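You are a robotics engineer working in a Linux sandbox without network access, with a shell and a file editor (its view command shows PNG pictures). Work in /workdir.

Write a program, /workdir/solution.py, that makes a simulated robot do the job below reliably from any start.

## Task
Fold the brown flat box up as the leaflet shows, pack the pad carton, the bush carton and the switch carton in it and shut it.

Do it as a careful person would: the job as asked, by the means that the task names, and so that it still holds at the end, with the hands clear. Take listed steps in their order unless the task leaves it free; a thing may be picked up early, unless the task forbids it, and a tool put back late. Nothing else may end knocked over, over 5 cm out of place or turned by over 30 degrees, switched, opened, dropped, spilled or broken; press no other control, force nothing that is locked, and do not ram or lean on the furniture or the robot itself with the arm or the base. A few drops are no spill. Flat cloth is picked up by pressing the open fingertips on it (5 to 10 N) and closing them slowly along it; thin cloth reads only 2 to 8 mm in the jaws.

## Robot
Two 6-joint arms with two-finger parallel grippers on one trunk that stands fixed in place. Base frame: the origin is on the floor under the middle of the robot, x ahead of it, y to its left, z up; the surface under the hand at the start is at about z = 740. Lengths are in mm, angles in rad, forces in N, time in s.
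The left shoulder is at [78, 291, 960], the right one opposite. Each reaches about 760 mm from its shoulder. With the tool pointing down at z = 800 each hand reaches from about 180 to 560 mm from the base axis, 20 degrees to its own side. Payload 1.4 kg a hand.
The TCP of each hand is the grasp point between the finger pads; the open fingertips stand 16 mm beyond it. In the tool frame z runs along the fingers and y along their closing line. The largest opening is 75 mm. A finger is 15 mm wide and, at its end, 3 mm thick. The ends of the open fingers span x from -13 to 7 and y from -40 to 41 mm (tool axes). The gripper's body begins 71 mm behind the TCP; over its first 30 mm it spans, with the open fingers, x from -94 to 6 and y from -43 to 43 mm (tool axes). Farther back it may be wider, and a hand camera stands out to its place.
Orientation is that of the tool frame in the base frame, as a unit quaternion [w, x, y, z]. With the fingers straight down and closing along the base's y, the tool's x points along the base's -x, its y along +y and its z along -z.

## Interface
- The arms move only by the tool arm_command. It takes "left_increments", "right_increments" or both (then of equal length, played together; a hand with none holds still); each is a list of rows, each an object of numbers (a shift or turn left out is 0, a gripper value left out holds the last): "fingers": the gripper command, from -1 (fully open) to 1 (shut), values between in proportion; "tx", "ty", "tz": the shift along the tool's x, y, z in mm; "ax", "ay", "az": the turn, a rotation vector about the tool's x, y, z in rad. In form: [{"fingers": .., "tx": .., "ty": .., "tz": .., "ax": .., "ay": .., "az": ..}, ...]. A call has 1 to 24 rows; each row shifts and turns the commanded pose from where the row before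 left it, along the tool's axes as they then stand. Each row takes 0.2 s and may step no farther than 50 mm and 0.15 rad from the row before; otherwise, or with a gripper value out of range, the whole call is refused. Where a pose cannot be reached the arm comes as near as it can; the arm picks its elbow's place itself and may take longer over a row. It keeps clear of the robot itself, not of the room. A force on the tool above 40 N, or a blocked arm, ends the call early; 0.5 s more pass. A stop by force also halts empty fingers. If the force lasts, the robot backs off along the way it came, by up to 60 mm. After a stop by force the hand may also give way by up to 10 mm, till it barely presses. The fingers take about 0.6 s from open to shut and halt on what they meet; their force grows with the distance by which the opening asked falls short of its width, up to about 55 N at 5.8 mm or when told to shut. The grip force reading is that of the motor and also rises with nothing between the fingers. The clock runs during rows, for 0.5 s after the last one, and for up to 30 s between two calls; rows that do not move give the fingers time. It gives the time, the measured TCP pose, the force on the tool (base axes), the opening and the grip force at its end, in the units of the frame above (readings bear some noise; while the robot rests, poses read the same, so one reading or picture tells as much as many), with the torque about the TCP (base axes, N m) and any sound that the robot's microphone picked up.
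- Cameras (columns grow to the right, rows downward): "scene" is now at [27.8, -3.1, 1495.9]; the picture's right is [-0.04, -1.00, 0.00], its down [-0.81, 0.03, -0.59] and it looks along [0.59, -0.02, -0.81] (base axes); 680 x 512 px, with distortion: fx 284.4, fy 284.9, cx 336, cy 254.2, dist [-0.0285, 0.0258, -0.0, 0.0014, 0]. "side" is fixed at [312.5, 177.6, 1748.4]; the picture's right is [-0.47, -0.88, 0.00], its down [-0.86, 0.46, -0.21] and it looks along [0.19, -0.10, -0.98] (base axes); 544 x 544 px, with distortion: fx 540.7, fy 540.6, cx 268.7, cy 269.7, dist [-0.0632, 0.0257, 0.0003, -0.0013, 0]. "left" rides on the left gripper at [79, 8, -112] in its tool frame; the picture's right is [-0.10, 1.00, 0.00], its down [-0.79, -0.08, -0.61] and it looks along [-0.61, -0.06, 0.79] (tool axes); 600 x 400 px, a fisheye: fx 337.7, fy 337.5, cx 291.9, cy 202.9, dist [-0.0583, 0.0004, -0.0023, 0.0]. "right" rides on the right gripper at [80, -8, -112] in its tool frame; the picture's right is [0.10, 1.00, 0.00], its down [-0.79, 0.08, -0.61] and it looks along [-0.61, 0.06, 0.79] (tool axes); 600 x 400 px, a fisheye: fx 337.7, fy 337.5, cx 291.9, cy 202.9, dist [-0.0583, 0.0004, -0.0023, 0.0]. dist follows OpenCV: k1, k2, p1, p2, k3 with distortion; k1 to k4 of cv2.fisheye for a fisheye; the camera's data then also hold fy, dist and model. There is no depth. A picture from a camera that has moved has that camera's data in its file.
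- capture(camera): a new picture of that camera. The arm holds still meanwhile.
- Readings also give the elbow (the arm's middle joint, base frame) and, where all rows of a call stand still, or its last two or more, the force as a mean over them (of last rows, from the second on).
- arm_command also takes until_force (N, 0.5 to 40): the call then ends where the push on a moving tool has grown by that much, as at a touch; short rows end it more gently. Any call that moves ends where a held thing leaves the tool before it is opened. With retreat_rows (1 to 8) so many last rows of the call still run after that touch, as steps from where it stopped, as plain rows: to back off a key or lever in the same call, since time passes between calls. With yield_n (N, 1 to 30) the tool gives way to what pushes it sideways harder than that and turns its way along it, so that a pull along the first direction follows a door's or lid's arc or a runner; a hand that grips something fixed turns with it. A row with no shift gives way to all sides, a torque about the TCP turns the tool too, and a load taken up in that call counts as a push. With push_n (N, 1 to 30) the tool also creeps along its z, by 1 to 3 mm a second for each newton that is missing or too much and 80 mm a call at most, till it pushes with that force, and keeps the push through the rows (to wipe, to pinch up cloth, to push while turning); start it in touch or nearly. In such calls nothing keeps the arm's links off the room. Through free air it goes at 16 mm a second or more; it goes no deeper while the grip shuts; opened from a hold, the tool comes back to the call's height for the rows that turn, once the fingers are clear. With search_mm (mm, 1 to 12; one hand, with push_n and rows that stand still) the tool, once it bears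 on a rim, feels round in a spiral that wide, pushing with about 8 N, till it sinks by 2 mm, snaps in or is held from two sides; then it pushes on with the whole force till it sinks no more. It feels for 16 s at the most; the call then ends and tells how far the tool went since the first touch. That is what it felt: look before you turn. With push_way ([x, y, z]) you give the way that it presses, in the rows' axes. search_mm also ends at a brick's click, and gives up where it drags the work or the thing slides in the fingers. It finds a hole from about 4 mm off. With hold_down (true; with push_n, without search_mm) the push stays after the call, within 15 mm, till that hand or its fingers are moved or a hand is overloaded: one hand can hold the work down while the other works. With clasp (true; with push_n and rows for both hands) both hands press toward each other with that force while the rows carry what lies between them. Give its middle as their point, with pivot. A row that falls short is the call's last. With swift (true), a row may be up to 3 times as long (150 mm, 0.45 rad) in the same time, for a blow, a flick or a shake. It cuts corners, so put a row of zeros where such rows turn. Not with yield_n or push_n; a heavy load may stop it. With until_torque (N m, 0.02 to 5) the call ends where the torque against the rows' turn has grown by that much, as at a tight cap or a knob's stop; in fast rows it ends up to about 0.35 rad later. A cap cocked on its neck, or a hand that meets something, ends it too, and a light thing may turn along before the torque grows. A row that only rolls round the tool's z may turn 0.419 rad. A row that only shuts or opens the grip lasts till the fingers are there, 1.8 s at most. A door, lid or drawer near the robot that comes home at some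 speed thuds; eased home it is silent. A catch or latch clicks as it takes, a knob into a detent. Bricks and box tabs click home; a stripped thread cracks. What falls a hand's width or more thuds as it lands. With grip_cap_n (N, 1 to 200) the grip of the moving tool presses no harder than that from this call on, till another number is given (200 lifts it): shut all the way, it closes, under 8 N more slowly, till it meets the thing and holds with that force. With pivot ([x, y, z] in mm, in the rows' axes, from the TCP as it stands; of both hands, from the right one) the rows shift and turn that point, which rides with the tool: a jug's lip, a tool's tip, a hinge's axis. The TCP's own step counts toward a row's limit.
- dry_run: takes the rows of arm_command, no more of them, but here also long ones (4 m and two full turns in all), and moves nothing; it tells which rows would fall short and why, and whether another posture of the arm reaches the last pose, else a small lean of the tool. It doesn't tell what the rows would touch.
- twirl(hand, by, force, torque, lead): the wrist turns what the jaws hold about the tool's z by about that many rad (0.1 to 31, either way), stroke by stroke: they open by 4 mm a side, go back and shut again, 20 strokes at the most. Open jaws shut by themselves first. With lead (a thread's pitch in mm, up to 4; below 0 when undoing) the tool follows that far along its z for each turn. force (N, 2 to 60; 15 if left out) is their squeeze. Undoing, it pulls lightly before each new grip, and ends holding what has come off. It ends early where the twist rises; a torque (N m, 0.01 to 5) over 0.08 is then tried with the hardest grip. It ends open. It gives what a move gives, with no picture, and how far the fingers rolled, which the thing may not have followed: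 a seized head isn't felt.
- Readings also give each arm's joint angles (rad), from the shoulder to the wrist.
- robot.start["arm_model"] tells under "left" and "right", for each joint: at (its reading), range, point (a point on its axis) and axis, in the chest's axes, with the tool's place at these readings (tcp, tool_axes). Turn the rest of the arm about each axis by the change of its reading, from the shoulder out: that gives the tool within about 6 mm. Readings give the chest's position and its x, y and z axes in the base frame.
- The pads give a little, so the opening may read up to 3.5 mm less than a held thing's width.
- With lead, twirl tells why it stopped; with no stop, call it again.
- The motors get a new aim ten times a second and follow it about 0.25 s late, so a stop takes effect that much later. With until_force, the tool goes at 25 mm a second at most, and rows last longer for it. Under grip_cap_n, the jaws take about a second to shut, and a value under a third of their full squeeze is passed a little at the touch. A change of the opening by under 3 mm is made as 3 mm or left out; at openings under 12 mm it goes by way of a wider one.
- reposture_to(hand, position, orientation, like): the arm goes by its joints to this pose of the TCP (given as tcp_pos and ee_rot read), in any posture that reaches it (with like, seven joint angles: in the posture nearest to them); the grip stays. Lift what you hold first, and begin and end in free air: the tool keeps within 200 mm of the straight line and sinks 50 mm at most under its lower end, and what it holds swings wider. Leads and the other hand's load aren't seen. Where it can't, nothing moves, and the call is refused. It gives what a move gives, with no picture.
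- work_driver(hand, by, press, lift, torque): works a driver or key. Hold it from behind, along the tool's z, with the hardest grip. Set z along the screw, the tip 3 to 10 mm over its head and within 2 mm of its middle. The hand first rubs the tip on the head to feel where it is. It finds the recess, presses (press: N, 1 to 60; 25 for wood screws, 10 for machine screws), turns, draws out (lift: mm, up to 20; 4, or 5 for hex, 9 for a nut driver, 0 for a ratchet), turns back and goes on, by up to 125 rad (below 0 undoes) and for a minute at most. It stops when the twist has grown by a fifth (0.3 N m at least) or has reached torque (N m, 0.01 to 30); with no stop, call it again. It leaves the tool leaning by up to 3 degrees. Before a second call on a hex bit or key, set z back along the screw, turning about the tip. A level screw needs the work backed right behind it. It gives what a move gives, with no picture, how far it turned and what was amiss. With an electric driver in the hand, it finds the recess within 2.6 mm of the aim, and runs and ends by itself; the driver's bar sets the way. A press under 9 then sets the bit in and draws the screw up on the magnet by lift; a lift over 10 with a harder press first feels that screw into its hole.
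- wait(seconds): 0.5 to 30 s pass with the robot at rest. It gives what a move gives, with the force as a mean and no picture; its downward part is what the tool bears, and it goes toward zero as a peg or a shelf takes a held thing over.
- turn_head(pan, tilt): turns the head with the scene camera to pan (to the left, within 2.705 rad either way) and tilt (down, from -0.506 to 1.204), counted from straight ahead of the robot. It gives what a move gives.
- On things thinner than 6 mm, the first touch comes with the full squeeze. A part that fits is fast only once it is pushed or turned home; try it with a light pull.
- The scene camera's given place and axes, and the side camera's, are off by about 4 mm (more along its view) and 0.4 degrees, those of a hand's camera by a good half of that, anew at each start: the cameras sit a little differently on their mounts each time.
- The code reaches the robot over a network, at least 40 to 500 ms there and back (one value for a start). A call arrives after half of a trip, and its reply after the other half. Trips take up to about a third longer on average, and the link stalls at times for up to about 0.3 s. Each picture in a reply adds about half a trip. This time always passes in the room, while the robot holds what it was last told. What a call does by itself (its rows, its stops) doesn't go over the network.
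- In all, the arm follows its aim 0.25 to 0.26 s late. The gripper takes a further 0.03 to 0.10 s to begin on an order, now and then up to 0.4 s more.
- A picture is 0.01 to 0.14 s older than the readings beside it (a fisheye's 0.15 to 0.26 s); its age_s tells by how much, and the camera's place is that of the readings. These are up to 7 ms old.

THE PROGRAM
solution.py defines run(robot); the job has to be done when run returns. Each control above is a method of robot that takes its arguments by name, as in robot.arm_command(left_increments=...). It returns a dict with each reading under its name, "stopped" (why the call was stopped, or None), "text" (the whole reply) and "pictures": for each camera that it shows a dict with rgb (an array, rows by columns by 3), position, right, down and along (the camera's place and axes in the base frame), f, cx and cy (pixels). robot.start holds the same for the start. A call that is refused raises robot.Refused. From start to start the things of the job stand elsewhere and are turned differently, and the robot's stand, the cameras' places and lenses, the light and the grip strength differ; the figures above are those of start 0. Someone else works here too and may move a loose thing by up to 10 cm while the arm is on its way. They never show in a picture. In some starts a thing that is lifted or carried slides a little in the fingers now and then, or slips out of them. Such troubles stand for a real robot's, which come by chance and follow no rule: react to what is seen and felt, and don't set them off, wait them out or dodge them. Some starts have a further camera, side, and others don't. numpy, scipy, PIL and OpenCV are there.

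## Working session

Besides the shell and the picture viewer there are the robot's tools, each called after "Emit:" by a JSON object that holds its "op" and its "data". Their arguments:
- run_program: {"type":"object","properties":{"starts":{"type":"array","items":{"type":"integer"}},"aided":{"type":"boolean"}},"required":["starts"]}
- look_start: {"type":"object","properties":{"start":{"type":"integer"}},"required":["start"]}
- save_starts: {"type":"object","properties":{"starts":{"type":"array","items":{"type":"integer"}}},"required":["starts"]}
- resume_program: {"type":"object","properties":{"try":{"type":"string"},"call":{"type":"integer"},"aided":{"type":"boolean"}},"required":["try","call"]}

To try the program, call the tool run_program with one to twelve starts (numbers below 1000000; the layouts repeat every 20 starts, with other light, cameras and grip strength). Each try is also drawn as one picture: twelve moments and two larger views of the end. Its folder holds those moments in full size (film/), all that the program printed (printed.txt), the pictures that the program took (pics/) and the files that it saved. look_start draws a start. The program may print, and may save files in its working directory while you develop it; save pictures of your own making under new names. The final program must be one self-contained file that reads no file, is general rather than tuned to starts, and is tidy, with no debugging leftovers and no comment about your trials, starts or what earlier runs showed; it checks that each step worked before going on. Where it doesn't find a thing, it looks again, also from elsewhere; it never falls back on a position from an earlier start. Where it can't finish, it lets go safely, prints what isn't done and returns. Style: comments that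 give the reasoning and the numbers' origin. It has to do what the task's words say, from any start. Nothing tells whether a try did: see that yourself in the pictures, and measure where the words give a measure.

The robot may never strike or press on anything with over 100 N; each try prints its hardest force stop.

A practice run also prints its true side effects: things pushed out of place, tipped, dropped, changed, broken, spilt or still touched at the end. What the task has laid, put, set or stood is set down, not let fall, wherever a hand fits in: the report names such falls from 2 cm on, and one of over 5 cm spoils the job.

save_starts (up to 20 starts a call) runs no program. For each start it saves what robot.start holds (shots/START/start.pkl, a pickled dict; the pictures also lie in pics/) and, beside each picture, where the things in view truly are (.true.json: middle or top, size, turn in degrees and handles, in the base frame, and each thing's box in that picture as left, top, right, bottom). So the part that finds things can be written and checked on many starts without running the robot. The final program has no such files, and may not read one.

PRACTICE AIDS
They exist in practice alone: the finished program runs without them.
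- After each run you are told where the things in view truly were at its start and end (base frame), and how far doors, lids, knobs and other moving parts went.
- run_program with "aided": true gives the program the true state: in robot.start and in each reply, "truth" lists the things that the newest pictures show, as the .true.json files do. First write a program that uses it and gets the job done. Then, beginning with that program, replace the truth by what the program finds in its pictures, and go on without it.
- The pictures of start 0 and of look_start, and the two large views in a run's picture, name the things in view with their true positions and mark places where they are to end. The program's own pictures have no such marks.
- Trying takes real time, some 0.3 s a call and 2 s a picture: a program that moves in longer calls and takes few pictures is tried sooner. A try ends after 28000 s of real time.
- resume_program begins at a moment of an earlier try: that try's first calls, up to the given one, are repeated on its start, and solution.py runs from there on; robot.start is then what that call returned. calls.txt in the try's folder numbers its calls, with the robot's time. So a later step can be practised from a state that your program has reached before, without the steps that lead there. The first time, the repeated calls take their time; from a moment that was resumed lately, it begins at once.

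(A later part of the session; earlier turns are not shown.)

View /workdir/pics/m.png

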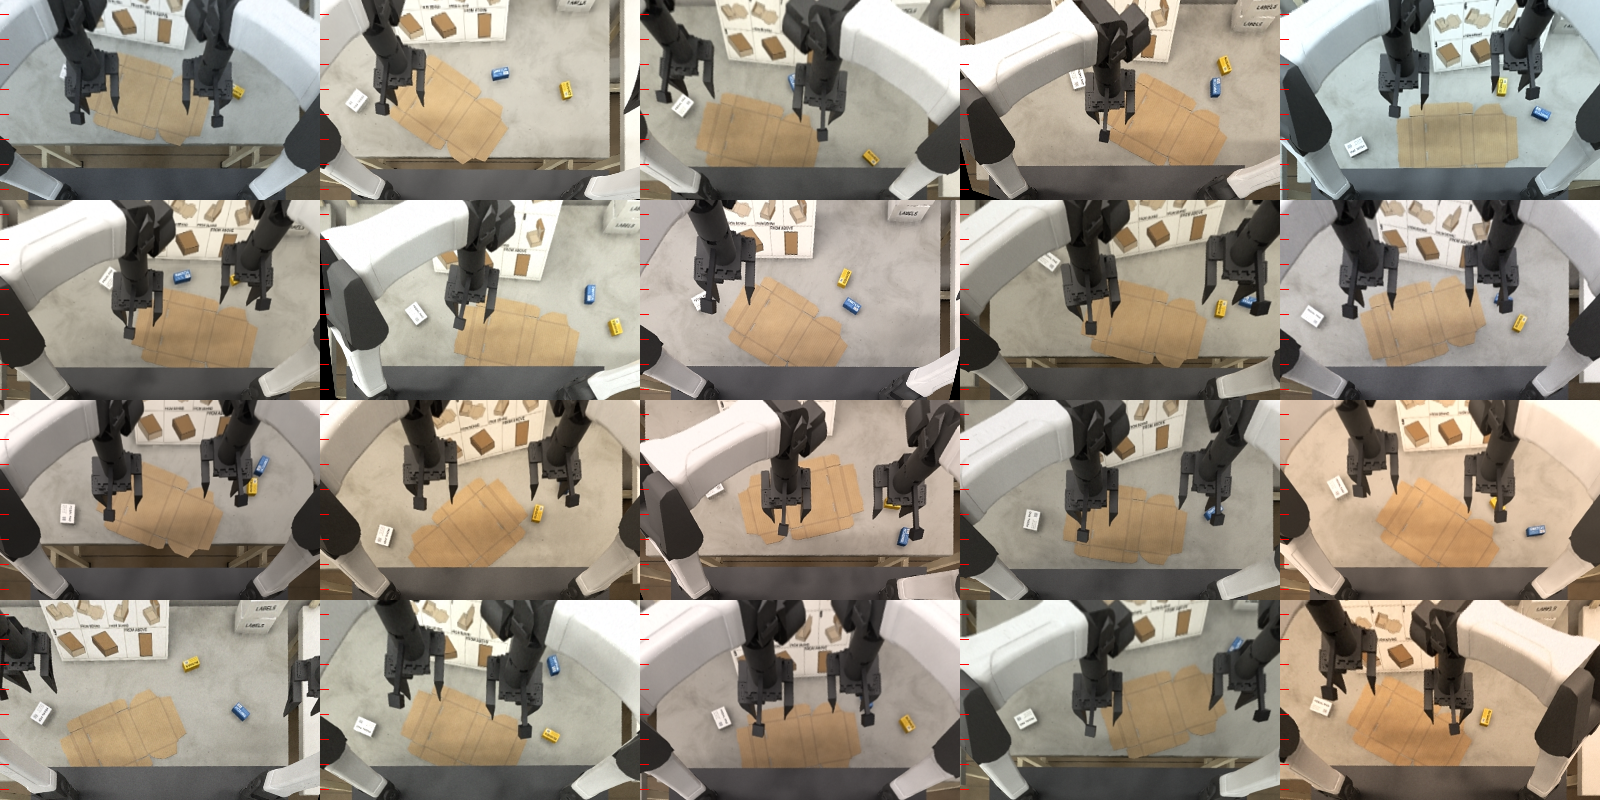

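```bash
cd /workdir; ls; ls src dev runs; wc -l src/*.py
```

```text
dev
log.txt
pics
runs
shots
solution.py
src
start0
tab.py
tab2.py
dev:
base.py
bot.py
bot2.py
cal4.pkl
camlib.py
e1.py
e10.py
e11.py
e12.py
e2.py
e3.py
e4.py
e5.py
e6.py
e7.py
e8.py
e9.py
errm.py
errm2.py
fit0.py
geo.py
grip.py
kin.py
lib.py
mkcal.py
mont.py
off.py
ortho.py
plot.py
rect.py
stiff.py
t.py

runs:
002_start1
003_start0
004_start24
004_start4
005_start4
006_start4
007_start4
008_start4
009_start4
010_start4
011_start0
012_start4
013_start25
013_start4
014_start4
015_start4
016_start4
017_start4
018_start4
019_start4
020_start4
021_start4

src:
a_head.py
b_camera.py
c_box.py
d_belief.py
e_arm.py
f_find.py
   48 src/a_head.py
   54 src/b_camera.py
  165 src/c_box.py
   95 src/d_belief.py
  172 src/e_arm.py
   38 src/f_find.py
  572 total
```

```bash
cd /workdir; cat src/a_head.py src/b_camera.py src/c_box.py
```

```text
"""Folds the flat service kit box, packs the three cartons and shuts the lid."""
from dataclasses import dataclass

import cv2
import numpy as np
from scipy.ndimage import map_coordinates
from scipy.spatial.transform import Rotation

DEG = np.pi / 180
UP = np.array([0.0, 0.0, 1.0])
ZERO = np.zeros(3)
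TABLE = 740.0  # height of the bench top, from the task; the arms' calibration takes up the rest


class Trouble(Exception):
    """A step went wrong in a way that looking again and retrying may mend."""


def vec(*values):
    return np.array(values, float)


def unit(v):
    return v / np.linalg.norm(v)


def rot(v):
    """The rotation matrix of a rotation vector."""
    return cv2.Rodrigues(np.asarray(v, float))[0]


def rotvec(matrix):
    return Rotation.from_matrix(matrix).as_rotvec()


def skew(v):
    return np.array([[0, -v[2], v[1]], [v[2], 0, -v[0]], [-v[1], v[0], 0]])


def nearest_rotation(matrix):
    u, _, v = np.linalg.svd(matrix)
    return u @ v


def wrap(angle):
    return (angle + np.pi) % (2 * np.pi) - np.pi


# ---------------------------------------------------------------- pictures

class Picture:
    """One picture with its lens and its camera's place."""

    def __init__(self, data):
        self.rgb = np.asarray(data["rgb"])
        self.position = vec(*data["position"])
        self.axes = nearest_rotation(np.array([data["right"], data["down"], data["along"]], float).T)
        self.focal = vec(data["f"], data.get("fy", data["f"]))
        self.centre = vec(data["cx"], data["cy"])
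        self.dist = vec(*data.get("dist", [0] * 5))
        self.fisheye = data.get("model") == "fisheye"
        colour = cv2.GaussianBlur(self.rgb.astype("f4"), (0, 0), 0.8)
        self.light = colour.mean(-1)
        # Red minus blue over the sum: about 0.17 higher on card than on the bench, in light or shade.
        self.brown = (colour[..., 0] - colour[..., 2]) / (colour.sum(-1) + 10)
        # The black hands hide things. Dark lines under 5 px are only the card's own cut edges.
        dark = (self.light < 0.45 * np.percentile(self.light, 85)).astype("u1")
        dark = cv2.morphologyEx(dark, cv2.MORPH_OPEN, np.ones((5, 5)))
        self.hidden = cv2.dilate(dark, np.ones((7, 7)))

    def project(self, points):
        x, y, z = np.moveaxis((points - self.position) @ self.axes, -1, 0)
        k = self.dist
        if self.fisheye:
            r = np.hypot(x, y) + 1e-9
            t = np.minimum(np.arctan2(r, z), 1.5)
            gain = t * np.polyval([k[3], k[2], k[1], k[0], 1], t * t) / r
            u, v = x * gain, y * gain
        else:
            z = np.maximum(z, 0.4 * np.hypot(x, y) + 1e-9)
            x, y = x / z, y / z
            r2 = x * x + y * y
            gain = np.polyval([k[4], k[1], k[0], 1], r2)
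            u = x * gain + 2 * k[2] * x * y + k[3] * (r2 + 2 * x * x)
            v = y * gain + 2 * k[3] * x * y + k[2] * (r2 + 2 * y * y)
        return np.stack([u, v], -1) * self.focal + self.centre

    @staticmethod
    def sample(image, pixels, outside=np.nan, order=1):
        return map_coordinates(image, [pixels[..., 1], pixels[..., 0]], order=order, cval=outside)

    def shows(self, pixels):
        return self.sample(self.hidden, pixels, 1, 0) == 0

    def from_above(self, corner, shape, step, height):
        """The picture laid onto a level plane: row i, column j is corner + step * (i, j)."""
        i, j = np.indices(shape)
        points = np.stack([corner[0] + step * i, corner[1] + step * j, np.full(shape, height)], -1)
        pixels = self.project(points).astype("f4")
        return cv2.remap(self.rgb, pixels, None, cv2.INTER_LINEAR).astype("f4")


# ---------------------------------------------------------------- the box

def both_halves(half):
    return half + [(-x, y) for x, y in half[::-1]]


def box_panels():
    """name: (parent, a point on the crease, the crease's axis, outline, all as the blank lies flat).

    Box axes: origin under the middle of the base, y toward the lid, z up. The sizes are the
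    blank's, measured in rectified pictures. A positive turn about the axis folds a panel inward.
    """
    panels = {
        "base": (None, None, None, both_halves([(101.5, -71.5), (101.5, 71.5)])),
        "front": ("base", (0, -71.5), (-1, 0), both_halves([(101.5, -122.5), (101.5, -71.5)])),
        "top": ("front", (0, -122.5), (-1, 0), both_halves([(99, -129.8), (99, -122.5)])),
        "inner": ("top", (0, -129.8), (-1, 0), both_halves([(95, -177.5), (98.5, -129.8)])),
        "back": ("base", (0, 71.5), (1, 0), both_halves([(100.5, 71.5), (100.5, 122.5)])),
        "lid": ("back", (0, 122.5), (1, 0), both_halves([(97, 122.5), (97, 255.5)])),
        "flap": ("lid", (0, 255.5), (1, 0), both_halves([(92, 255.5), (80, 298)])),
    }
    side = np.array([(101.5, -68), (152.4, -68), (152.4, 68), (101.5, 68)])
    ear = np.array([(103.5, 68), (150.5, 68), (150.5, 109), (140, 127), (103.5, 127)])
    wing = np.array([(97, 130), (111, 139), (121, 150), (140, 178), (140, 233), (97, 248)])
    for sx in (1, -1):
        panels["side", sx] = ("base", (101.5 * sx, 0), (0, -sx), side * (sx, 1))
        panels["wing", sx] = ("lid", (97 * sx, 0), (0, -sx), wing * (sx, 1))
        for sy in (1, -1):
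            panels["ear", sx, sy] = (("side", sx), (0, 68 * sy), (sy, 0), ear * (sx, sy))
    return panels


CARD = 3.0
PANELS = box_panels()
NAMES = list(PANELS)
CREASES = NAMES[1:]
TABS = [np.array([(38, -177.5), (42, -180), (70, -180), (74, -177.5)]) * (sx, 1) for sx in (1, -1)]


def lineage(name):
    return [] if name == "base" else [name] + lineage(PANELS[name][0])


def anticlockwise(outline):
    outline = np.array(outline, float)
    return outline if cv2.contourArea(outline.astype("f4"), True) > 0 else outline[::-1]


OUTLINES = [(name, anticlockwise(PANELS[name][3])) for name in NAMES]
OUTLINES += [("inner", anticlockwise(tab)) for tab in TABS]


def edge_samples(step=4.0):
    """Points along all outlines, with the way along the edge, the way out and the panel's number."""
    rows = []
    for name, outline in OUTLINES:
        for a, b in zip(outline, np.roll(outline, -1, 0)):
            length = np.linalg.norm(b - a)
            along = (b - a) / length
            for s in np.linspace(3, length - 3, int(length / step)) if length > 9 else []:
                rows.append([*(a + s * along), 0, *along, 0, along[1], -along[0], 0, NAMES.index(name)])
    rows = np.array(rows)
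    return rows[:, :3], rows[:, 3:6], rows[:, 6:9], rows[:, 9].astype(int)


EDGE_AT, EDGE_ALONG, EDGE_OUT, EDGE_PANEL = edge_samples()
MOVED_BY = np.array([[crease in lineage(name) for crease in CREASES] for name in NAMES])


class Shape:
    """The box at one place, with one set of crease angles."""

    def __init__(self, values):
        self.origin = vec(values[0], values[1], TABLE)
        self.axes = rot(UP * values[2])
        self.frames = {"base": (self.origin + UP * CARD / 2, self.axes)}
        self.hinges = []
        for name, angle in zip(CREASES, values[3:]):
            parent, point, axis, _ = PANELS[name]
            shift, axes = self.frames[parent]
            point, axis = vec(*point, 0), vec(*axis, 0)
            turn = rot(axis * angle)
            self.frames[name] = (shift + axes @ (point - turn @ point), axes @ turn)
            self.hinges.append((shift + axes @ point, axes @ axis))

    def edges(self):
        """The edge samples in the room: place on the card's middle plane, along, out, face normal."""
        shift = np.array([self.frames[name][0] for name in NAMES])[EDGE_PANEL]
        axes = np.array([self.frames[name][1] for name in NAMES])[EDGE_PANEL]
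        at, along, out = (np.einsum("nij,nj->ni", axes, v) for v in (EDGE_AT, EDGE_ALONG, EDGE_OUT))
        return shift + at, along, out, axes[:, :, 2]

    def covers(self, eye, points, margin=0.0):
        """For each point, the share of the way from the eye at which card is first met (or inf)."""
        first = np.full(len(points), np.inf)
        for name, outline in OUTLINES:
            shift, axes = self.frames[name]
            start, ways = (eye - shift) @ axes, (points - eye) @ axes
            sides = np.roll(outline, -1, 0) - outline
            normals = np.c_[sides[:, 1], -sides[:, 0]] / np.linalg.norm(sides, axis=1)[:, None]
            limits = np.r_[(normals * outline).sum(1) + margin, CARD / 2 + margin, CARD / 2 + margin]
            normals = np.vstack([np.c_[normals, np.zeros(len(normals))], UP, -UP])
            rate = ways @ normals.T + 1e-12
            share = (limits - normals @ start) / rate
            enter = np.where(rate < 0, share, 0).max(1)
            leave = np.where(rate > 0, share, np.inf).min(1)
            first = np.where(enter < leave, np.minimum(first, enter), first)
        return first

    def motion(self, points, panels, gradient):
        """How gradient . point changes with the box's place and its crease angles."""
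        columns = [gradient[:, 0], gradient[:, 1], np.cross(points - self.origin, gradient)[:, 2]]
        for k, (point, axis) in enumerate(self.hinges):
            columns.append(np.cross(points - point, gradient) @ axis * MOVED_BY[panels, k])
        return np.stack(columns, 1)


def image_normals(picture, points, along):
    pixels = picture.project(points)
    tangent = picture.project(points + along) - pixels
    length = np.linalg.norm(tangent, axis=1, keepdims=True) + 1e-9
    return pixels, tangent[:, ::-1] * (1, -1) / length


def pixel_gradient(picture, points, normals):
    """Pixels across the edge for each millimetre that its point moves."""
    pixels = picture.project(points)
    return np.stack([((picture.project(points + e) - pixels) * normals).sum(1) for e in np.eye(3)], 1)


def silhouette(shape, picture):
    """The edge samples where card should stand against something else, and the way out there."""
    at, along, out, face = shape.edges()
    across = np.cross(along, at - picture.position)
    across /= np.linalg.norm(across, axis=1, keepdims=True) + 1e-9
    found = []
    for sign in (1, -1):
        way = sign * across
        # Of the cut edge's two rims, the one farther out in the picture makes the outline.
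        rim = at + face * np.sign((face * way).sum(1))[:, None] * CARD / 2
        clear = (out * way).sum(1) > -0.15
        for gap in (0.8, 4.0):
            clear[clear] = np.isinf(shape.covers(picture.position, (rim + gap * way)[clear]))
        found.append((rim[clear], along[clear], way[clear], EDGE_PANEL[clear]))
    rim, along, way, panels = (np.concatenate(part) for part in zip(*found))
    pixels, normals = image_normals(picture, rim, along)
    normals *= np.sign(((picture.project(rim + way) - pixels) * normals).sum(1))[:, None]
    return rim, panels, pixels, normals


def find_edges(picture, pixels, normals, reach):
    """Searches across each expected edge for the step from card to bench. Gives found, offset."""
    offsets = np.arange(-reach.max() - 3, reach.max() + 3.1, 0.5)
    line = pixels[:, None] + normals[:, None] * offsets[None, :, None]
    brown = np.where(picture.shows(line), picture.sample(picture.brown, line), np.nan)
    step = np.nan_to_num(brown[:, :-6] - brown[:, 6:], nan=-1)
    offsets = offsets[3:-3]
    nearness = np.abs(offsets) / reach[:, None]
    best = np.where(nearness < 1, step * (1 - 0.3 * nearness), -1).argmax(1).clip(1, len(offsets) - 2)
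    before, peak, after = (step[np.arange(len(best)), best + k] for k in (-1, 0, 1))
    found = (peak > 0.04) & (before > 0) & (after > 0) & (peak >= np.maximum(before, after))
    fine = 0.25 * (before - after) / np.minimum(before - 2 * peak + after, -1e-6)
    return found, offsets[best] + fine.clip(-0.5, 0.5)
```

```bash
cd /workdir; cat src/d_belief.py src/e_arm.py src/f_find.py
```

```text
# ---------------------------------------------------------------- what is known

# The spread of each arm's errors before it has seen anything (the task gives some millimetres and
# 2 to 6 degrees in all): joint zeros, camera mount, sag per N m, the arm's foot, joint gains.
ARM_SPREAD = np.r_[[0.04] * 6, [2] * 3, [0.005] * 3, [0.02] * 4, [10] * 3, [0.05] * 3, [0.03] * 6]
HEAD_SPREAD = vec(5, 5, 8, 0.01, 0.01, 0.01)
# What these errors leave unexplained from one picture to the next (play in the gears).
PLAY = vec(0.8, 0.8, 0.8, 0.004, 0.004, 0.004)
BOX = slice(0, 3 + len(CREASES))
HEAD = slice(BOX.stop, BOX.stop + 6)
ARMS = {"left": slice(HEAD.stop, HEAD.stop + len(ARM_SPREAD))}
ARMS["right"] = slice(ARMS["left"].stop, ARMS["left"].stop + len(ARM_SPREAD))


class Belief:
    """A Kalman filter over the box's place and creases and the errors of the head and the arms.

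    The box is the one gauge that all cameras see, so each picture of it both finds the box and
    tells where the hand that took it truly is.
    """

    def __init__(self):
        spread = np.r_[10, 10, 0.05, [0.003] * len(CREASES), HEAD_SPREAD, ARM_SPREAD, ARM_SPREAD]
        self.mean = np.zeros(len(spread))
        self.cov = np.diag(spread ** 2)

    def shape(self):
        return Shape(self.mean[BOX])

    def angle(self, crease):
        return self.mean[3 + CREASES.index(crease)] / DEG

    def expect(self, crease, angle, spread):
        """After a fold: the crease should now stand at this angle, give or take spread (degrees)."""
        k = 3 + CREASES.index(crease)
        self.cov[k, :] = self.cov[:, k] = 0
        self.mean[k], self.cov[k, k] = angle * DEG, (spread * DEG) ** 2

    def shaken(self, shift, turn):
        """The box may have slid by about so many millimetres and degrees."""
        self.cov[:3, :3] += np.diag(vec(shift, shift, turn * DEG) ** 2)

    def observe(self, picture, block, errors, pivot):
        """Fits the box's outline in a picture and corrects the picture's camera.

        errors maps the state's block to the camera's shift and turn about pivot. Gives the
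        number of outline samples that fit, and of those that should have been seen.
        """
        size = len(self.mean)
        to_camera = np.c_[np.zeros((6, size)), np.eye(6)]
        to_camera[:, block] = errors
        prior = np.r_[self.mean, np.zeros(6)]
        cov = np.diag(np.r_[np.zeros(size), PLAY ** 2])
        cov[:size, :size] = self.cov
        information = np.linalg.inv(cov)
        position, axes = picture.position, picture.axes

        def place_camera(state):
            error = to_camera @ state
            picture.position = pivot + error[:3] + rot(error[3:]) @ (position - pivot)
            picture.axes = rot(error[3:]) @ axes
            return pivot + error[:3]

        state, posterior = prior, information
        for limit in (45, 30, 18, 10, 6, 4, 3):
            centre, shape = place_camera(state), Shape(state[BOX])
            points, panels, pixels, normals = silhouette(shape, picture)
            gradient = pixel_gradient(picture, points, normals)
            jacobian = -np.c_[gradient, np.cross(points - centre, gradient)] @ to_camera
            jacobian[:, BOX] = shape.motion(points, panels, gradient)
            seen = picture.shows(pixels) & picture.shows(pixels + 3 * normals)
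            if seen.sum() < 10:
                break
            doubt = np.sqrt(((jacobian @ cov) * jacobian).sum(1))
            reach = np.minimum(3 * doubt + 3, limit)
            found, offset = find_edges(picture, pixels, normals, reach)
            jacobian, offset, width = jacobian[found], offset[found], np.maximum(reach[found] / 4, 1)
            change = np.zeros(len(state))
            for _ in range(4):
                # Neighbouring samples share their errors, so each counts as if 1.5 px or more off.
                weight = (1 + ((offset - jacobian @ change) / width) ** 2) ** -2 / (1.5 * width) ** 2
                posterior = information + jacobian.T @ (jacobian * weight[:, None])
                pull = jacobian.T @ (weight * offset) + information @ (prior - state)
                change = np.linalg.solve(posterior, pull)
            state = state + change
        else:
            good = int((np.abs(offset - jacobian @ change) < 1.2).sum())
            if good >= max(15, 0.4 * seen.sum()):
                place_camera(state)
                self.mean, self.cov = state[:size], np.linalg.inv(posterior)[:size, :size]
                return good, int(seen.sum())
        place_camera(prior)
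        return 0, int(seen.sum())


# ---------------------------------------------------------------- the arms

JOINTS = [0, 1, 3, 4, 5, 6]  # the third of the seven readings is not a joint of this arm
# From the force read against the lag behind the command: each joint's stiffness (N m a rad), and
# the lag that its friction leaves (rad).
STIFFNESS = vec(70, 75, 75, 10, 10, 10)
FRICTION_LAG = vec(4, 9, 9, 9, 5, 7) / 1000
MID_POSTURE = vec(0.7, 0.6, 1.6, 0.9, 1.57, 0)
TIP = vec(0, 0, 15)  # the end of the shut fingers, in the tool's axes
ROW_TIME = 0.2


@dataclass
class Step:
    """Bring the tool's point to at, with these axes, this opening and this force on the work."""
    at: np.ndarray
    axes: np.ndarray
    point: np.ndarray = None
    opening: float = None
    force: np.ndarray = None
    speed: float = 150.0


class Arm:
    """One arm: its kinematics, its true place, and the rows that take it along a path."""

    def __init__(self, start, name, belief):
        self.name, self.belief = name, belief
        self.side = 1 if name == "left" else -1
        model = start["arm_model"][name]
        chest, axes = vec(*start["chest position"]), np.array(start["chest axes"]).T
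        self.zero, self.limits = np.array(model["at"])[JOINTS], np.array(model["range"])[JOINTS]
        self.points = np.array(model["point"])[JOINTS] @ axes.T + chest
        self.joint_axes = np.array([unit(axes @ model["axis"][j]) for j in JOINTS])
        self.tool = axes @ model["tcp"] + chest, nearest_rotation(axes @ np.array(model["tool_axes"]).T)
        self.foot = self.points[0]
        self.read(start)
        self.restart()

    def read(self, reply):
        self.joints = np.array(reply[self.name + "_joint angles"])[JOINTS]
        w, x, y, z = reply[self.name + "_ee_rot"]
        self.reading = vec(*reply[self.name + "_tcp_pos"]), Rotation.from_quat([x, y, z, w]).as_matrix()
        self.opening = reply[self.name + "_opening"]
        self.felt = vec(*reply[self.name + "_ft_force"])

    def restart(self):
        """At the start and after a stop, the commanded pose is the measured one."""
        self.command, self.commanded_joints = self.reading, self.joints
        self.goal, self.goal_joints = self.pose(), self.joints
        self.force, self.lead, self.heading = ZERO, np.zeros(6), np.zeros(6)

    def chain(self, joints):
        """The tool's place and axes, a point on each joint's axis, and the tool's Jacobian."""
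        turn, shift, points, axes = np.eye(3), ZERO, [], []
        for point, axis, angle in zip(self.points, self.joint_axes, joints - self.zero):
            points.append(turn @ point + shift)
            axes.append(turn @ axis)
            local = rot(axis * angle)
            shift, turn = shift + turn @ (point - local @ point), turn @ local
        at, points, axes = turn @ self.tool[0] + shift, np.array(points), np.array(axes)
        return at, turn @ self.tool[1], points, np.vstack([np.cross(axes, at - points).T, axes.T])

    def solve(self, at, axes, joints=None):
        """Joints for a pose, and how far they stay from their limits (below 0: out of reach)."""
        if joints is None:
            bearing = np.arctan2(at[1] - self.foot[1], at[0] - self.foot[0])
            joints = np.r_[bearing * self.joint_axes[0, 2], MID_POSTURE[1:]]
        scale = vec(1, 1, 1, 200, 200, 200)
        for _ in range(60):
            now, now_axes, _, jacobian = self.chain(joints)
            error = np.r_[at - now, cv2.Rodrigues(axes @ now_axes.T)[0].ravel()] * scale
            if np.abs(error).max() < 0.02:
                return joints, min((joints - self.limits[:, 0]).min(), (self.limits[:, 1] - joints).min())
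            jacobian = jacobian * scale[:, None]
            change = np.linalg.solve(jacobian.T @ jacobian + 25 * np.eye(6), jacobian.T @ error)
            joints = joints + change * min(1, 0.4 / np.abs(change).max())
        return joints, -1.0

    def errors(self, joints, camera=False):
        """How the tool (or its camera) is shifted and turned by each error of ARM_SPREAD."""
        at, axes, points, jacobian = self.chain(joints)
        # Rough link masses (kg) are enough: the fitted sag of each joint scales its torque.
        loads = [(2, (points[1] + points[2]) / 2, 1.5), (3, (points[2] + points[3]) / 2, 1.0),
                 (4, points[4], 0.5), (5, points[5], 0.4), (6, at + axes @ (-35, 0, -100), 0.7)]
        torque = np.zeros(6)
        for count, centre, mass in loads:
            moments = np.cross(centre - points[:count], -UP * 9.81 * mass / 1000)
            torque[:count] += (moments * jacobian[3:, :count].T).sum(1)
        foot = np.eye(6)
        foot[:3, 3:] = -skew(at - self.foot)
        return np.hstack([jacobian, np.kron(np.eye(2), axes) * camera, (jacobian * torque)[:, 1:5],
                          foot, jacobian * (joints - MID_POSTURE)])

    def error(self, joints):
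        return self.errors(joints) @ self.belief.mean[ARMS[self.name]]

    def pose(self):
        """Where the tool truly is."""
        error = self.error(self.joints)
        return self.reading[0] + error[:3], rot(error[3:]) @ self.reading[1]

    def where(self, point=TIP):
        at, axes = self.pose()
        return at + axes @ point

    def joints_for(self, at, axes):
        """The joint readings at which the tool truly has this pose."""
        error = self.error(self.solve(at, axes, self.goal_joints)[0])
        joints, margin = self.solve(at - error[:3], rot(-error[3:]) @ axes, self.goal_joints)
        if margin < 0.01:
            raise Trouble(f"the {self.name} arm cannot reach {at.round()}")
        return joints

    def rows_to(self, joints, opening):
        """Rows that take the command to these joints, within a row's 50 mm and 0.15 rad."""
        at, axes = self.chain(joints)[:2]
        count = 1 + int(max(np.linalg.norm(at - self.command[0]) / 47,
                            np.linalg.norm(rotvec(self.command[1].T @ axes)) / 0.14))
        rows = []
        for between in np.linspace(self.commanded_joints, joints, count + 1)[1:]:
            at, axes = self.chain(between)[:2]
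            move = np.r_[self.command[1].T @ (at - self.command[0]), rotvec(self.command[1].T @ axes)]
            rows.append(dict(zip(("tx", "ty", "tz", "ax", "ay", "az"), move.tolist())))
            if opening is not None:
                rows[-1]["fingers"] = float(np.clip(1 - opening / 37.5, -1, 1))
            self.command = at, axes
        self.commanded_joints = joints
        return rows

    def plan(self, steps):
        """Rows for a path. The command leads the path by what force and friction will bend."""
        rows = []
        for step in steps:
            point = TIP if step.point is None else step.point
            force = ZERO if step.force is None else step.force
            start, start_axes, start_force = self.goal[0] + self.goal[1] @ point, self.goal[1], self.force
            turn = rotvec(start_axes.T @ step.axes)
            stride = step.speed * ROW_TIME
            count = max(1, np.linalg.norm(step.at - start) / stride, np.linalg.norm(turn) / 0.1,
                        np.linalg.norm(force - start_force) / max(3, stride / 4))
            for share in np.linspace(0, 1, int(np.ceil(count - 1e-6)) + 1)[1:]:
                axes = start_axes @ rot(turn * share)
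                at = start + (step.at - start) * share - axes @ point
                self.force = start_force + (force - start_force) * share
                joints = self.joints_for(at, axes)
                wrench = np.r_[self.force, np.cross(axes @ point, self.force)] / 1000
                lead = self.chain(joints)[3].T @ wrench / STIFFNESS
                # Friction opposes a joint's motion, or the growing load on one that stands still.
                loading = np.where(np.abs(lead) > np.abs(self.lead), lead - self.lead, 0)
                moving = joints - self.goal_joints
                drive = np.where(np.abs(moving) > 0.002, moving, moving + loading)
                self.heading = np.clip(self.heading + drive / 0.002, -1, 1)
                self.goal, self.goal_joints, self.lead = (at, axes), joints, lead
                rows += self.rows_to(joints + lead + FRICTION_LAG * self.heading, step.opening)
        return rows


def hand_axes(along, camera):
    """Tool axes with the fingers pointing along one vector and the camera on the side of another."""
    z = unit(along)
    x = unit(camera - z * (z @ camera))
    return np.array([x, np.cross(z, x), z]).T


def easy_axes(arm, at, tilt=0.0, roll=0.0):
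    """The hand tilted away from its arm's foot, and rolled so that its camera goes outward."""
    away = unit((at - arm.foot) * (1, 1, 0))
    camera = rot(-UP * arm.side * roll * DEG) @ -away
    return rot(np.cross(away, UP) * tilt * DEG) @ hand_axes(-UP, camera)


# ---------------------------------------------------------------- finding things on the bench

MAP_CORNER, MAP_STEP, MAP_SHAPE = (-40.0, -760.0), 4.0, (230, 380)


def bench_colour(view):
    """The bench fills most of the view from above, and is its brightest wide grey."""
    middle = view[60:150, 70:310].reshape(-1, 3)
    light = middle.mean(1)
    brown = (middle[:, 0] - middle[:, 2]) / (middle.sum(1) + 10)
    bright = light > 0.7 * np.percentile(light, 90)
    return np.median(middle[bright & (brown < np.percentile(brown[bright], 15) + 0.04)], 0)


def find_blank(picture):
    """The flat blank's place and turn in the head's picture, and the share of it that matches."""
    view = picture.from_above(MAP_CORNER, MAP_SHAPE, MAP_STEP, TABLE + CARD)
    view /= bench_colour(view)
    light = view.mean(-1)
    brown = (view[..., 0] - view[..., 2]) / (view.sum(-1) + 0.05)
    card = (brown > 0.08) & (brown < 0.3) & (light > 0.55)
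    evidence = card.astype("f4") - ((brown < 0.05) & (light > 0.7))
    evidence = np.pad(evidence, 80)
    best = (-np.inf, None)
    for yaw in np.arange(0, 360, 3) * DEG:
        mask = np.zeros((161, 161), "u1")
        for _, outline in OUTLINES:
            corners = outline @ rot(UP * yaw)[:2, :2].T / MAP_STEP + 80
            cv2.fillConvexPoly(mask, (corners[:, ::-1] * 16).round().astype("i4"), 1, shift=4)
        # Card counts for the place inside the outline, and against it in a band around.
        template = 2.0 * mask - cv2.dilate(mask, np.ones((9, 9)))
        score = cv2.matchTemplate(evidence, template.astype("f4"), cv2.TM_CCORR) / np.abs(template).sum()
        i, j = np.unravel_index(score.argmax(), score.shape)
        if score[i, j] > best[0]:
            best = (score[i, j], vec(MAP_CORNER[0] + MAP_STEP * i, MAP_CORNER[1] + MAP_STEP * j, yaw))
    return best[1], best[0]
```

```bash
cd /workdir; cat dev/lib.py dev/off.py dev/geo.py; cat dev/e12.py | head -50
```

```text
import glob, pickle, json, sys, time
for _f in sorted(glob.glob('/workdir/src/*.py')): exec(compile(open(_f).read(),_f,'exec'))
np.set_printoptions(suppress=True,precision=1,linewidth=200)
from PIL import Image
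def loadpic(f):
    f=f.replace('.png',''); d=json.load(open(f+'.json')); d['rgb']=np.array(Image.open(f+'.png').convert('RGB')); return Picture(d)
def truth_box(T):
    T={t['name']:t for t in T}
    M={'':(0,0),' lid':(0,189),' lid flap':(0,276.5),' inner wall':(0,-154.6),' wall top':(0,-126.3),' front wall':(0,-97.3),' back wall':(0,97),' left side':(-127.2,0),' right side':(127.2,0)}
    A=[];B=[]
    for k,v in M.items():
        t=T.get('brown flat box'+k)
        if t and t['centre'][2]<743.5: A.append(v);B.append(t['centre'][:2])
    if len(A)<3:
        t=T.get('brown flat box'); return None if t is None else vec(*t['centre'][:2],t['yaw']*DEG)
    A=np.array(A)@[1,1j];B=np.array(B)@[1,1j]
    a=np.angle(((B-B.mean())*np.conj(A-A.mean())).sum()); t=B.mean()-A.mean()*np.exp(1j*a)
    return vec(t.real,t.imag,a)
def overlay(pic,shape):
    im=pic.rgb.copy(); im[pic.hidden>0]//=2
    pts,pan,px,n=silhouette(shape,pic)
    for u in px:
        if np.abs(u).max()<2000: cv2.circle(im,(int(round(u[0])),int(round(u[1]))),1,(255,0,0),-1)
    return im
def sheet(ims,cols,out='/workdir/pics/m.png',sc=1):
    h=max(i.shape[0] for i in ims); w=max(i.shape[1] for i in ims); M=np.zeros((h*((len(ims)+cols-1)//cols),w*cols,3),'u1')
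    for k,i in enumerate(ims): M[k//cols*h:k//cols*h+i.shape[0],k%cols*w:k%cols*w+i.shape[1]]=i
    Image.fromarray(cv2.resize(M,None,fx=sc,fy=sc,interpolation=cv2.INTER_AREA)).save(out)
import os; os.chdir('/tmp')
exec(open('/workdir/dev/bot.py').read()); exec(open('/workdir/dev/geo.py').read()); os.chdir('/workdir')
from PIL import Image
ST=pickle.load(open('shots/4/start.pkl','rb')); AR={h:Arm(ST,h) for h in('left','right')}; L,R=AR['left'],AR['right']
def hand(a,p,Rm,op,tool=V(0,0,15)):
    p=p-Rm@tool; q,m=a.K.ik(p,Rm); return hand_parts(p,Rm,op,a.K,q),m
from scipy.spatial import ConvexHull
def mirror(half): return half+[(-x,y) for x,y in half[::-1]]
def flipx(P): return [(-x,y) for x,y in P]
def flipy(P): return [(x,-y) for x,y in P]
_side=[(101.5,-68),(152.4,-68),(152.4,68),(101.5,68)]
_ear=[(103.5,68),(150.5,68),(150.5,109),(140,127),(103.5,127)]
_wing=[(97,130),(111,139),(121,150),(140,178),(140,233),(97,248)]
# name: parent, hinge point, axis, polygon
PAN={'base':(None,None,None,mirror([(101.5,-71.5),(101.5,71.5)])),
 'rs':('base',(101.5,0),(0,-1),_side),'ls':('base',(-101.5,0),(0,1),flipx(_side)),
 'rbe':('rs',(0,68),(1,0),_ear),'lbe':('ls',(0,68),(1,0),flipx(_ear)),
 'rfe':('rs',(0,-68),(-1,0),flipy(_ear)),'lfe':('ls',(0,-68),(-1,0),flipx(flipy(_ear))),
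 'fw':('base',(0,-71.5),(-1,0),mirror([(101.5,-122.5),(101.5,-71.5)])),
 'wt':('fw',(0,-122.5),(-1,0),mirror([(99,-129.8),(99,-122.5)])),
 'iw':('wt',(0,-129.8),(-1,0),mirror([(95,-177.5),(98.5,-129.8)])),
 'bw':('base',(0,71.5),(1,0),mirror([(100.5,71.5),(100.5,122.5)])),
 'lid':('bw',(0,122.5),(1,0),mirror([(97,122.5),(97,255.5)])),
 'rlw':('lid',(97,0),(0,-1),_wing),'llw':('lid',(-97,0),(0,1),flipx(_wing)),
 'lf':('lid',(0,255.5),(1,0),mirror([(92,255.5),(80,298)]))}
def panel_frames(ang,tb=np.zeros(3),Rb=np.eye(3)):
    F={}
    for n,(par,pt,ax,_) in PAN.items():
        if par is None: F[n]=(tb+Rb@V(0,0,1.5),Rb); continue
        t,R=F[par]; Q=rv(V(*ax,0)*ang.get(n,0)*D2R); c=V(*pt,0)
        F[n]=(t+R@(c-Q@c),R@Q)
    return F
class Hull:
    def __init__(s,pts,name='',step=5):
        s.v=np.array(pts,float); h=ConvexHull(s.v); s.eq=np.unique(h.equations.round(4),axis=0); s.tri=h.simplices; s.name=name
        E={}
        for t,e in zip(h.simplices,h.equations.round(3)):
            for i in range(3): E.setdefault(tuple(sorted((t[i],t[i-1]))),[]).append(tuple(e))
        s.edges=[k for k,v in E.items() if v[0]!=v[1]]
        s.pts=np.vstack([np.linspace(s.v[a],s.v[b],2+int(np.linalg.norm(s.v[a]-s.v[b])/step)) for a,b in s.edges])
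        s.c=s.v.mean(0); s.r=np.linalg.norm(s.v-s.c,axis=1).max()
    def sd(s,P): return (P@s.eq[:,:3].T+s.eq[:,3]).max(1)
def cuboid(x,y,z,name='',step=8): return Hull([(a,b,c) for a in x for b in y for c in z],name,step)
PH={n:Hull([(x,y,z) for x,y in p[3] for z in(-1.5,1.5)],n) for n,p in PAN.items()}
def _fing(s):
    f=lambda pts,n:Hull([(x,s*y,z) for x,z,t in pts for y in(0,t)],n+'+-'[s<0],3 if n=='tip' else 6)
    return [f([(6.5,15,2),(-5,15,2),(6.5,-14,7),(-28,-14,4)],'tip'),f([(6.5,-14,7),(-28,-14,4),(-50,-35,6),(6.5,-52,23),(6.5,-64,24),(-50,-64,24),(-50,-52,20)],'mid'),f([(-50,-35,6),(-50,-52,20),(-50,-66,24),(-96,-66,24),(-96,-55,22)],'tail')]
FING={1:_fing(1),-1:_fing(-1)}
def _cyl(x,r,z,n): return Hull([(x+r*np.cos(a),r*np.sin(a),k) for a in np.arange(10)*np.pi/5 for k in z],n,15)
BODY=[cuboid((-96,7),(-43,43),(-86,-56),'body'),_cyl(-44,31,(-175,-86),'motor'),cuboid((-100,-70),(-15,15),(-105,-86),'gear'),cuboid((-15,70),(-7,7),(-113,-101),'stalk'),cuboid((62,100),(-24,24),(-135,-97),'cam')]
_ball=lambda r,n:Hull([r*unit(v) for v in np.array(np.meshgrid(*[[-1,0,1]]*3)).reshape(3,-1).T if v.any()],n,25)
BALL={r:_ball(r,'arm') for r in(36,42)}
def hand_parts(p,R,op,K=None,q=None):
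    o=[(h,p,R) for h in BODY]
    for s in(1,-1): o+=[(h,p+R[:,1]*s*op/2,R) for h in FING[s]]
    if K is not None:
        _,_,pts,axs=K.chain(q); I=np.eye(3); w=pts[4]-axs[4]*((pts[4]-pts[3])@axs[4])
        o+=[(BALL[36],w,I),(BALL[36],w+unit(pts[4]-w)*35,I),(BALL[42],pts[3],I)]+[(BALL[42],pts[3]+(pts[2]-pts[3])*k,I) for k in(.2,.4,.6,.8,1)]
    return o
def box_parts(ang,tb=np.zeros(3),Rb=np.eye(3)): return [(PH[n],t,R) for n,(t,R) in panel_frames(ang,tb,Rb).items()]
PLATE=[(cuboid((0,162),(-420,420),(805,862),'plate',10),np.zeros(3),np.eye(3))]
def gaps(A,B,lim=40):
    out=[]
    for h,p,R in A:
        for g,t,Q in B:
            if np.linalg.norm(p+R@h.c-t-Q@g.c)>h.r+g.r+lim: continue
            d=min(g.sd((h.pts@R.T+p-t)@Q).min(),h.sd((g.pts@Q.T+t-p)@R).min())
            if d<lim: out.append((round(float(d),1),h.name,g.name))
    return sorted(out)
def gap(A,B,lim=40):
    g=gaps(A,B,lim); return g[0] if g else (lim,'','')
def lowest(A): return min(((h.v@R.T+p)[:,2].min(),h.name) for h,p,R in A)
def render(groups,eye,at,size=(500,400),scale=1.):
    z=unit(np.array(at,float)-eye); x=unit(np.cross(z,UP) if abs(z[2])<.99 else V(0,-1,0)); y=np.cross(z,x); M=np.array([x,y,z])
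    w,hh=size; im=np.full((hh,w,3),235,'u1'); zb=np.full((hh,w),1e9)
    for parts,col in groups:
        for h,p,R in parts:
            P=(h.v@R.T+p-at)@M.T; uv=P[:,:2]*scale+[w/2,hh/2]
            for t in h.tri:
                n=np.cross(P[t[1]]-P[t[0]],P[t[2]]-P[t[0]]); 
                if abs(n[2])<1e-6: continue
                n=unit(n)*-np.sign(n[2]); a=np.maximum(uv[t].min(0).astype(int),0); b=np.minimum(uv[t].max(0).astype(int)+2,[w,hh])
                if (b<=a).any(): continue
                m=np.zeros((b[1]-a[1],b[0]-a[0]),'u1'); cv2.fillConvexPoly(m,((uv[t]-a)*16).astype('i4'),1,8,4)
                X,Y=np.meshgrid((np.arange(a[0],b[0])-w/2)/scale,(np.arange(a[1],b[1])-hh/2)/scale)
                d=np.clip(P[t[0],2]-(n[0]*(X-P[t[0],0])+n[1]*(Y-P[t[0],1]))/n[2],P[t,2].min(),P[t,2].max())
                sub=zb[a[1]:b[1],a[0]:b[0]]; k=(m>0)&(d<sub); sub[k]=d[k]
                im[a[1]:b[1],a[0]:b[0]][k]=np.array(col)*(.6+.4*(n@unit([-.4,-.6,-.7])))
    e=(np.abs(np.diff(zb,axis=0,prepend=zb[:1]))>5)|(np.abs(np.diff(zb,axis=1,prepend=zb[:,:1]))>5); im[e]=20
    return im
exec(open('/workdir/dev/bot2.py').read())
def run(robot):
    b=Bot2(robot); L,R=b.L,b.R
    for h,th in pickle.load(open('/workdir/dev/cal4.pkl','rb')).items(): b.A[h].th=th; b.A[h].goal=b.A[h].true()
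    b.go(R,[([300,-420,950],DOWN)],tag=None)
    for p,tilt,roll,df in ((V(420,250,740),0,0,3),(V(420,250,740),20,0,3),(V(420,250,740),40,0,2),(V(420,250,740),40,0,100),(V(480,200,740),45,-75,2)):
        Rh=nat(L,p,tilt,roll); LOG('case',p,tilt,roll,df)
        b.go(L,[(p+100*UP,Rh,1),(p+10*UP,Rh)],tag=None); b.go(L,[(p,Rh)],step=5,tag=None)
        for f in (np.arange(8,31,df) if df<50 else (10,0,13,0,16,0,19,0,22)):
            b.go(L,[(p,Rh,1,-f*UP)],tag=None)
            if b.last['stopped']: break
            LOG(f,'F',L.F,'dq',(L.qc-L.q)*1000,'dp',L.cmd[0]-L.pr,'%.0f %.2f'%(np.linalg.norm(L.cmd[0]-L.pr),np.linalg.norm(lg(L.cmd[1]@L.Rr.T))),'tip',L.pt(TIP)-p,*[l for l in b.last['text'].split('\n') if 'short' in l])
        b.go(L,[(p,Rh),(p+50*UP,Rh)],tag=None)
```

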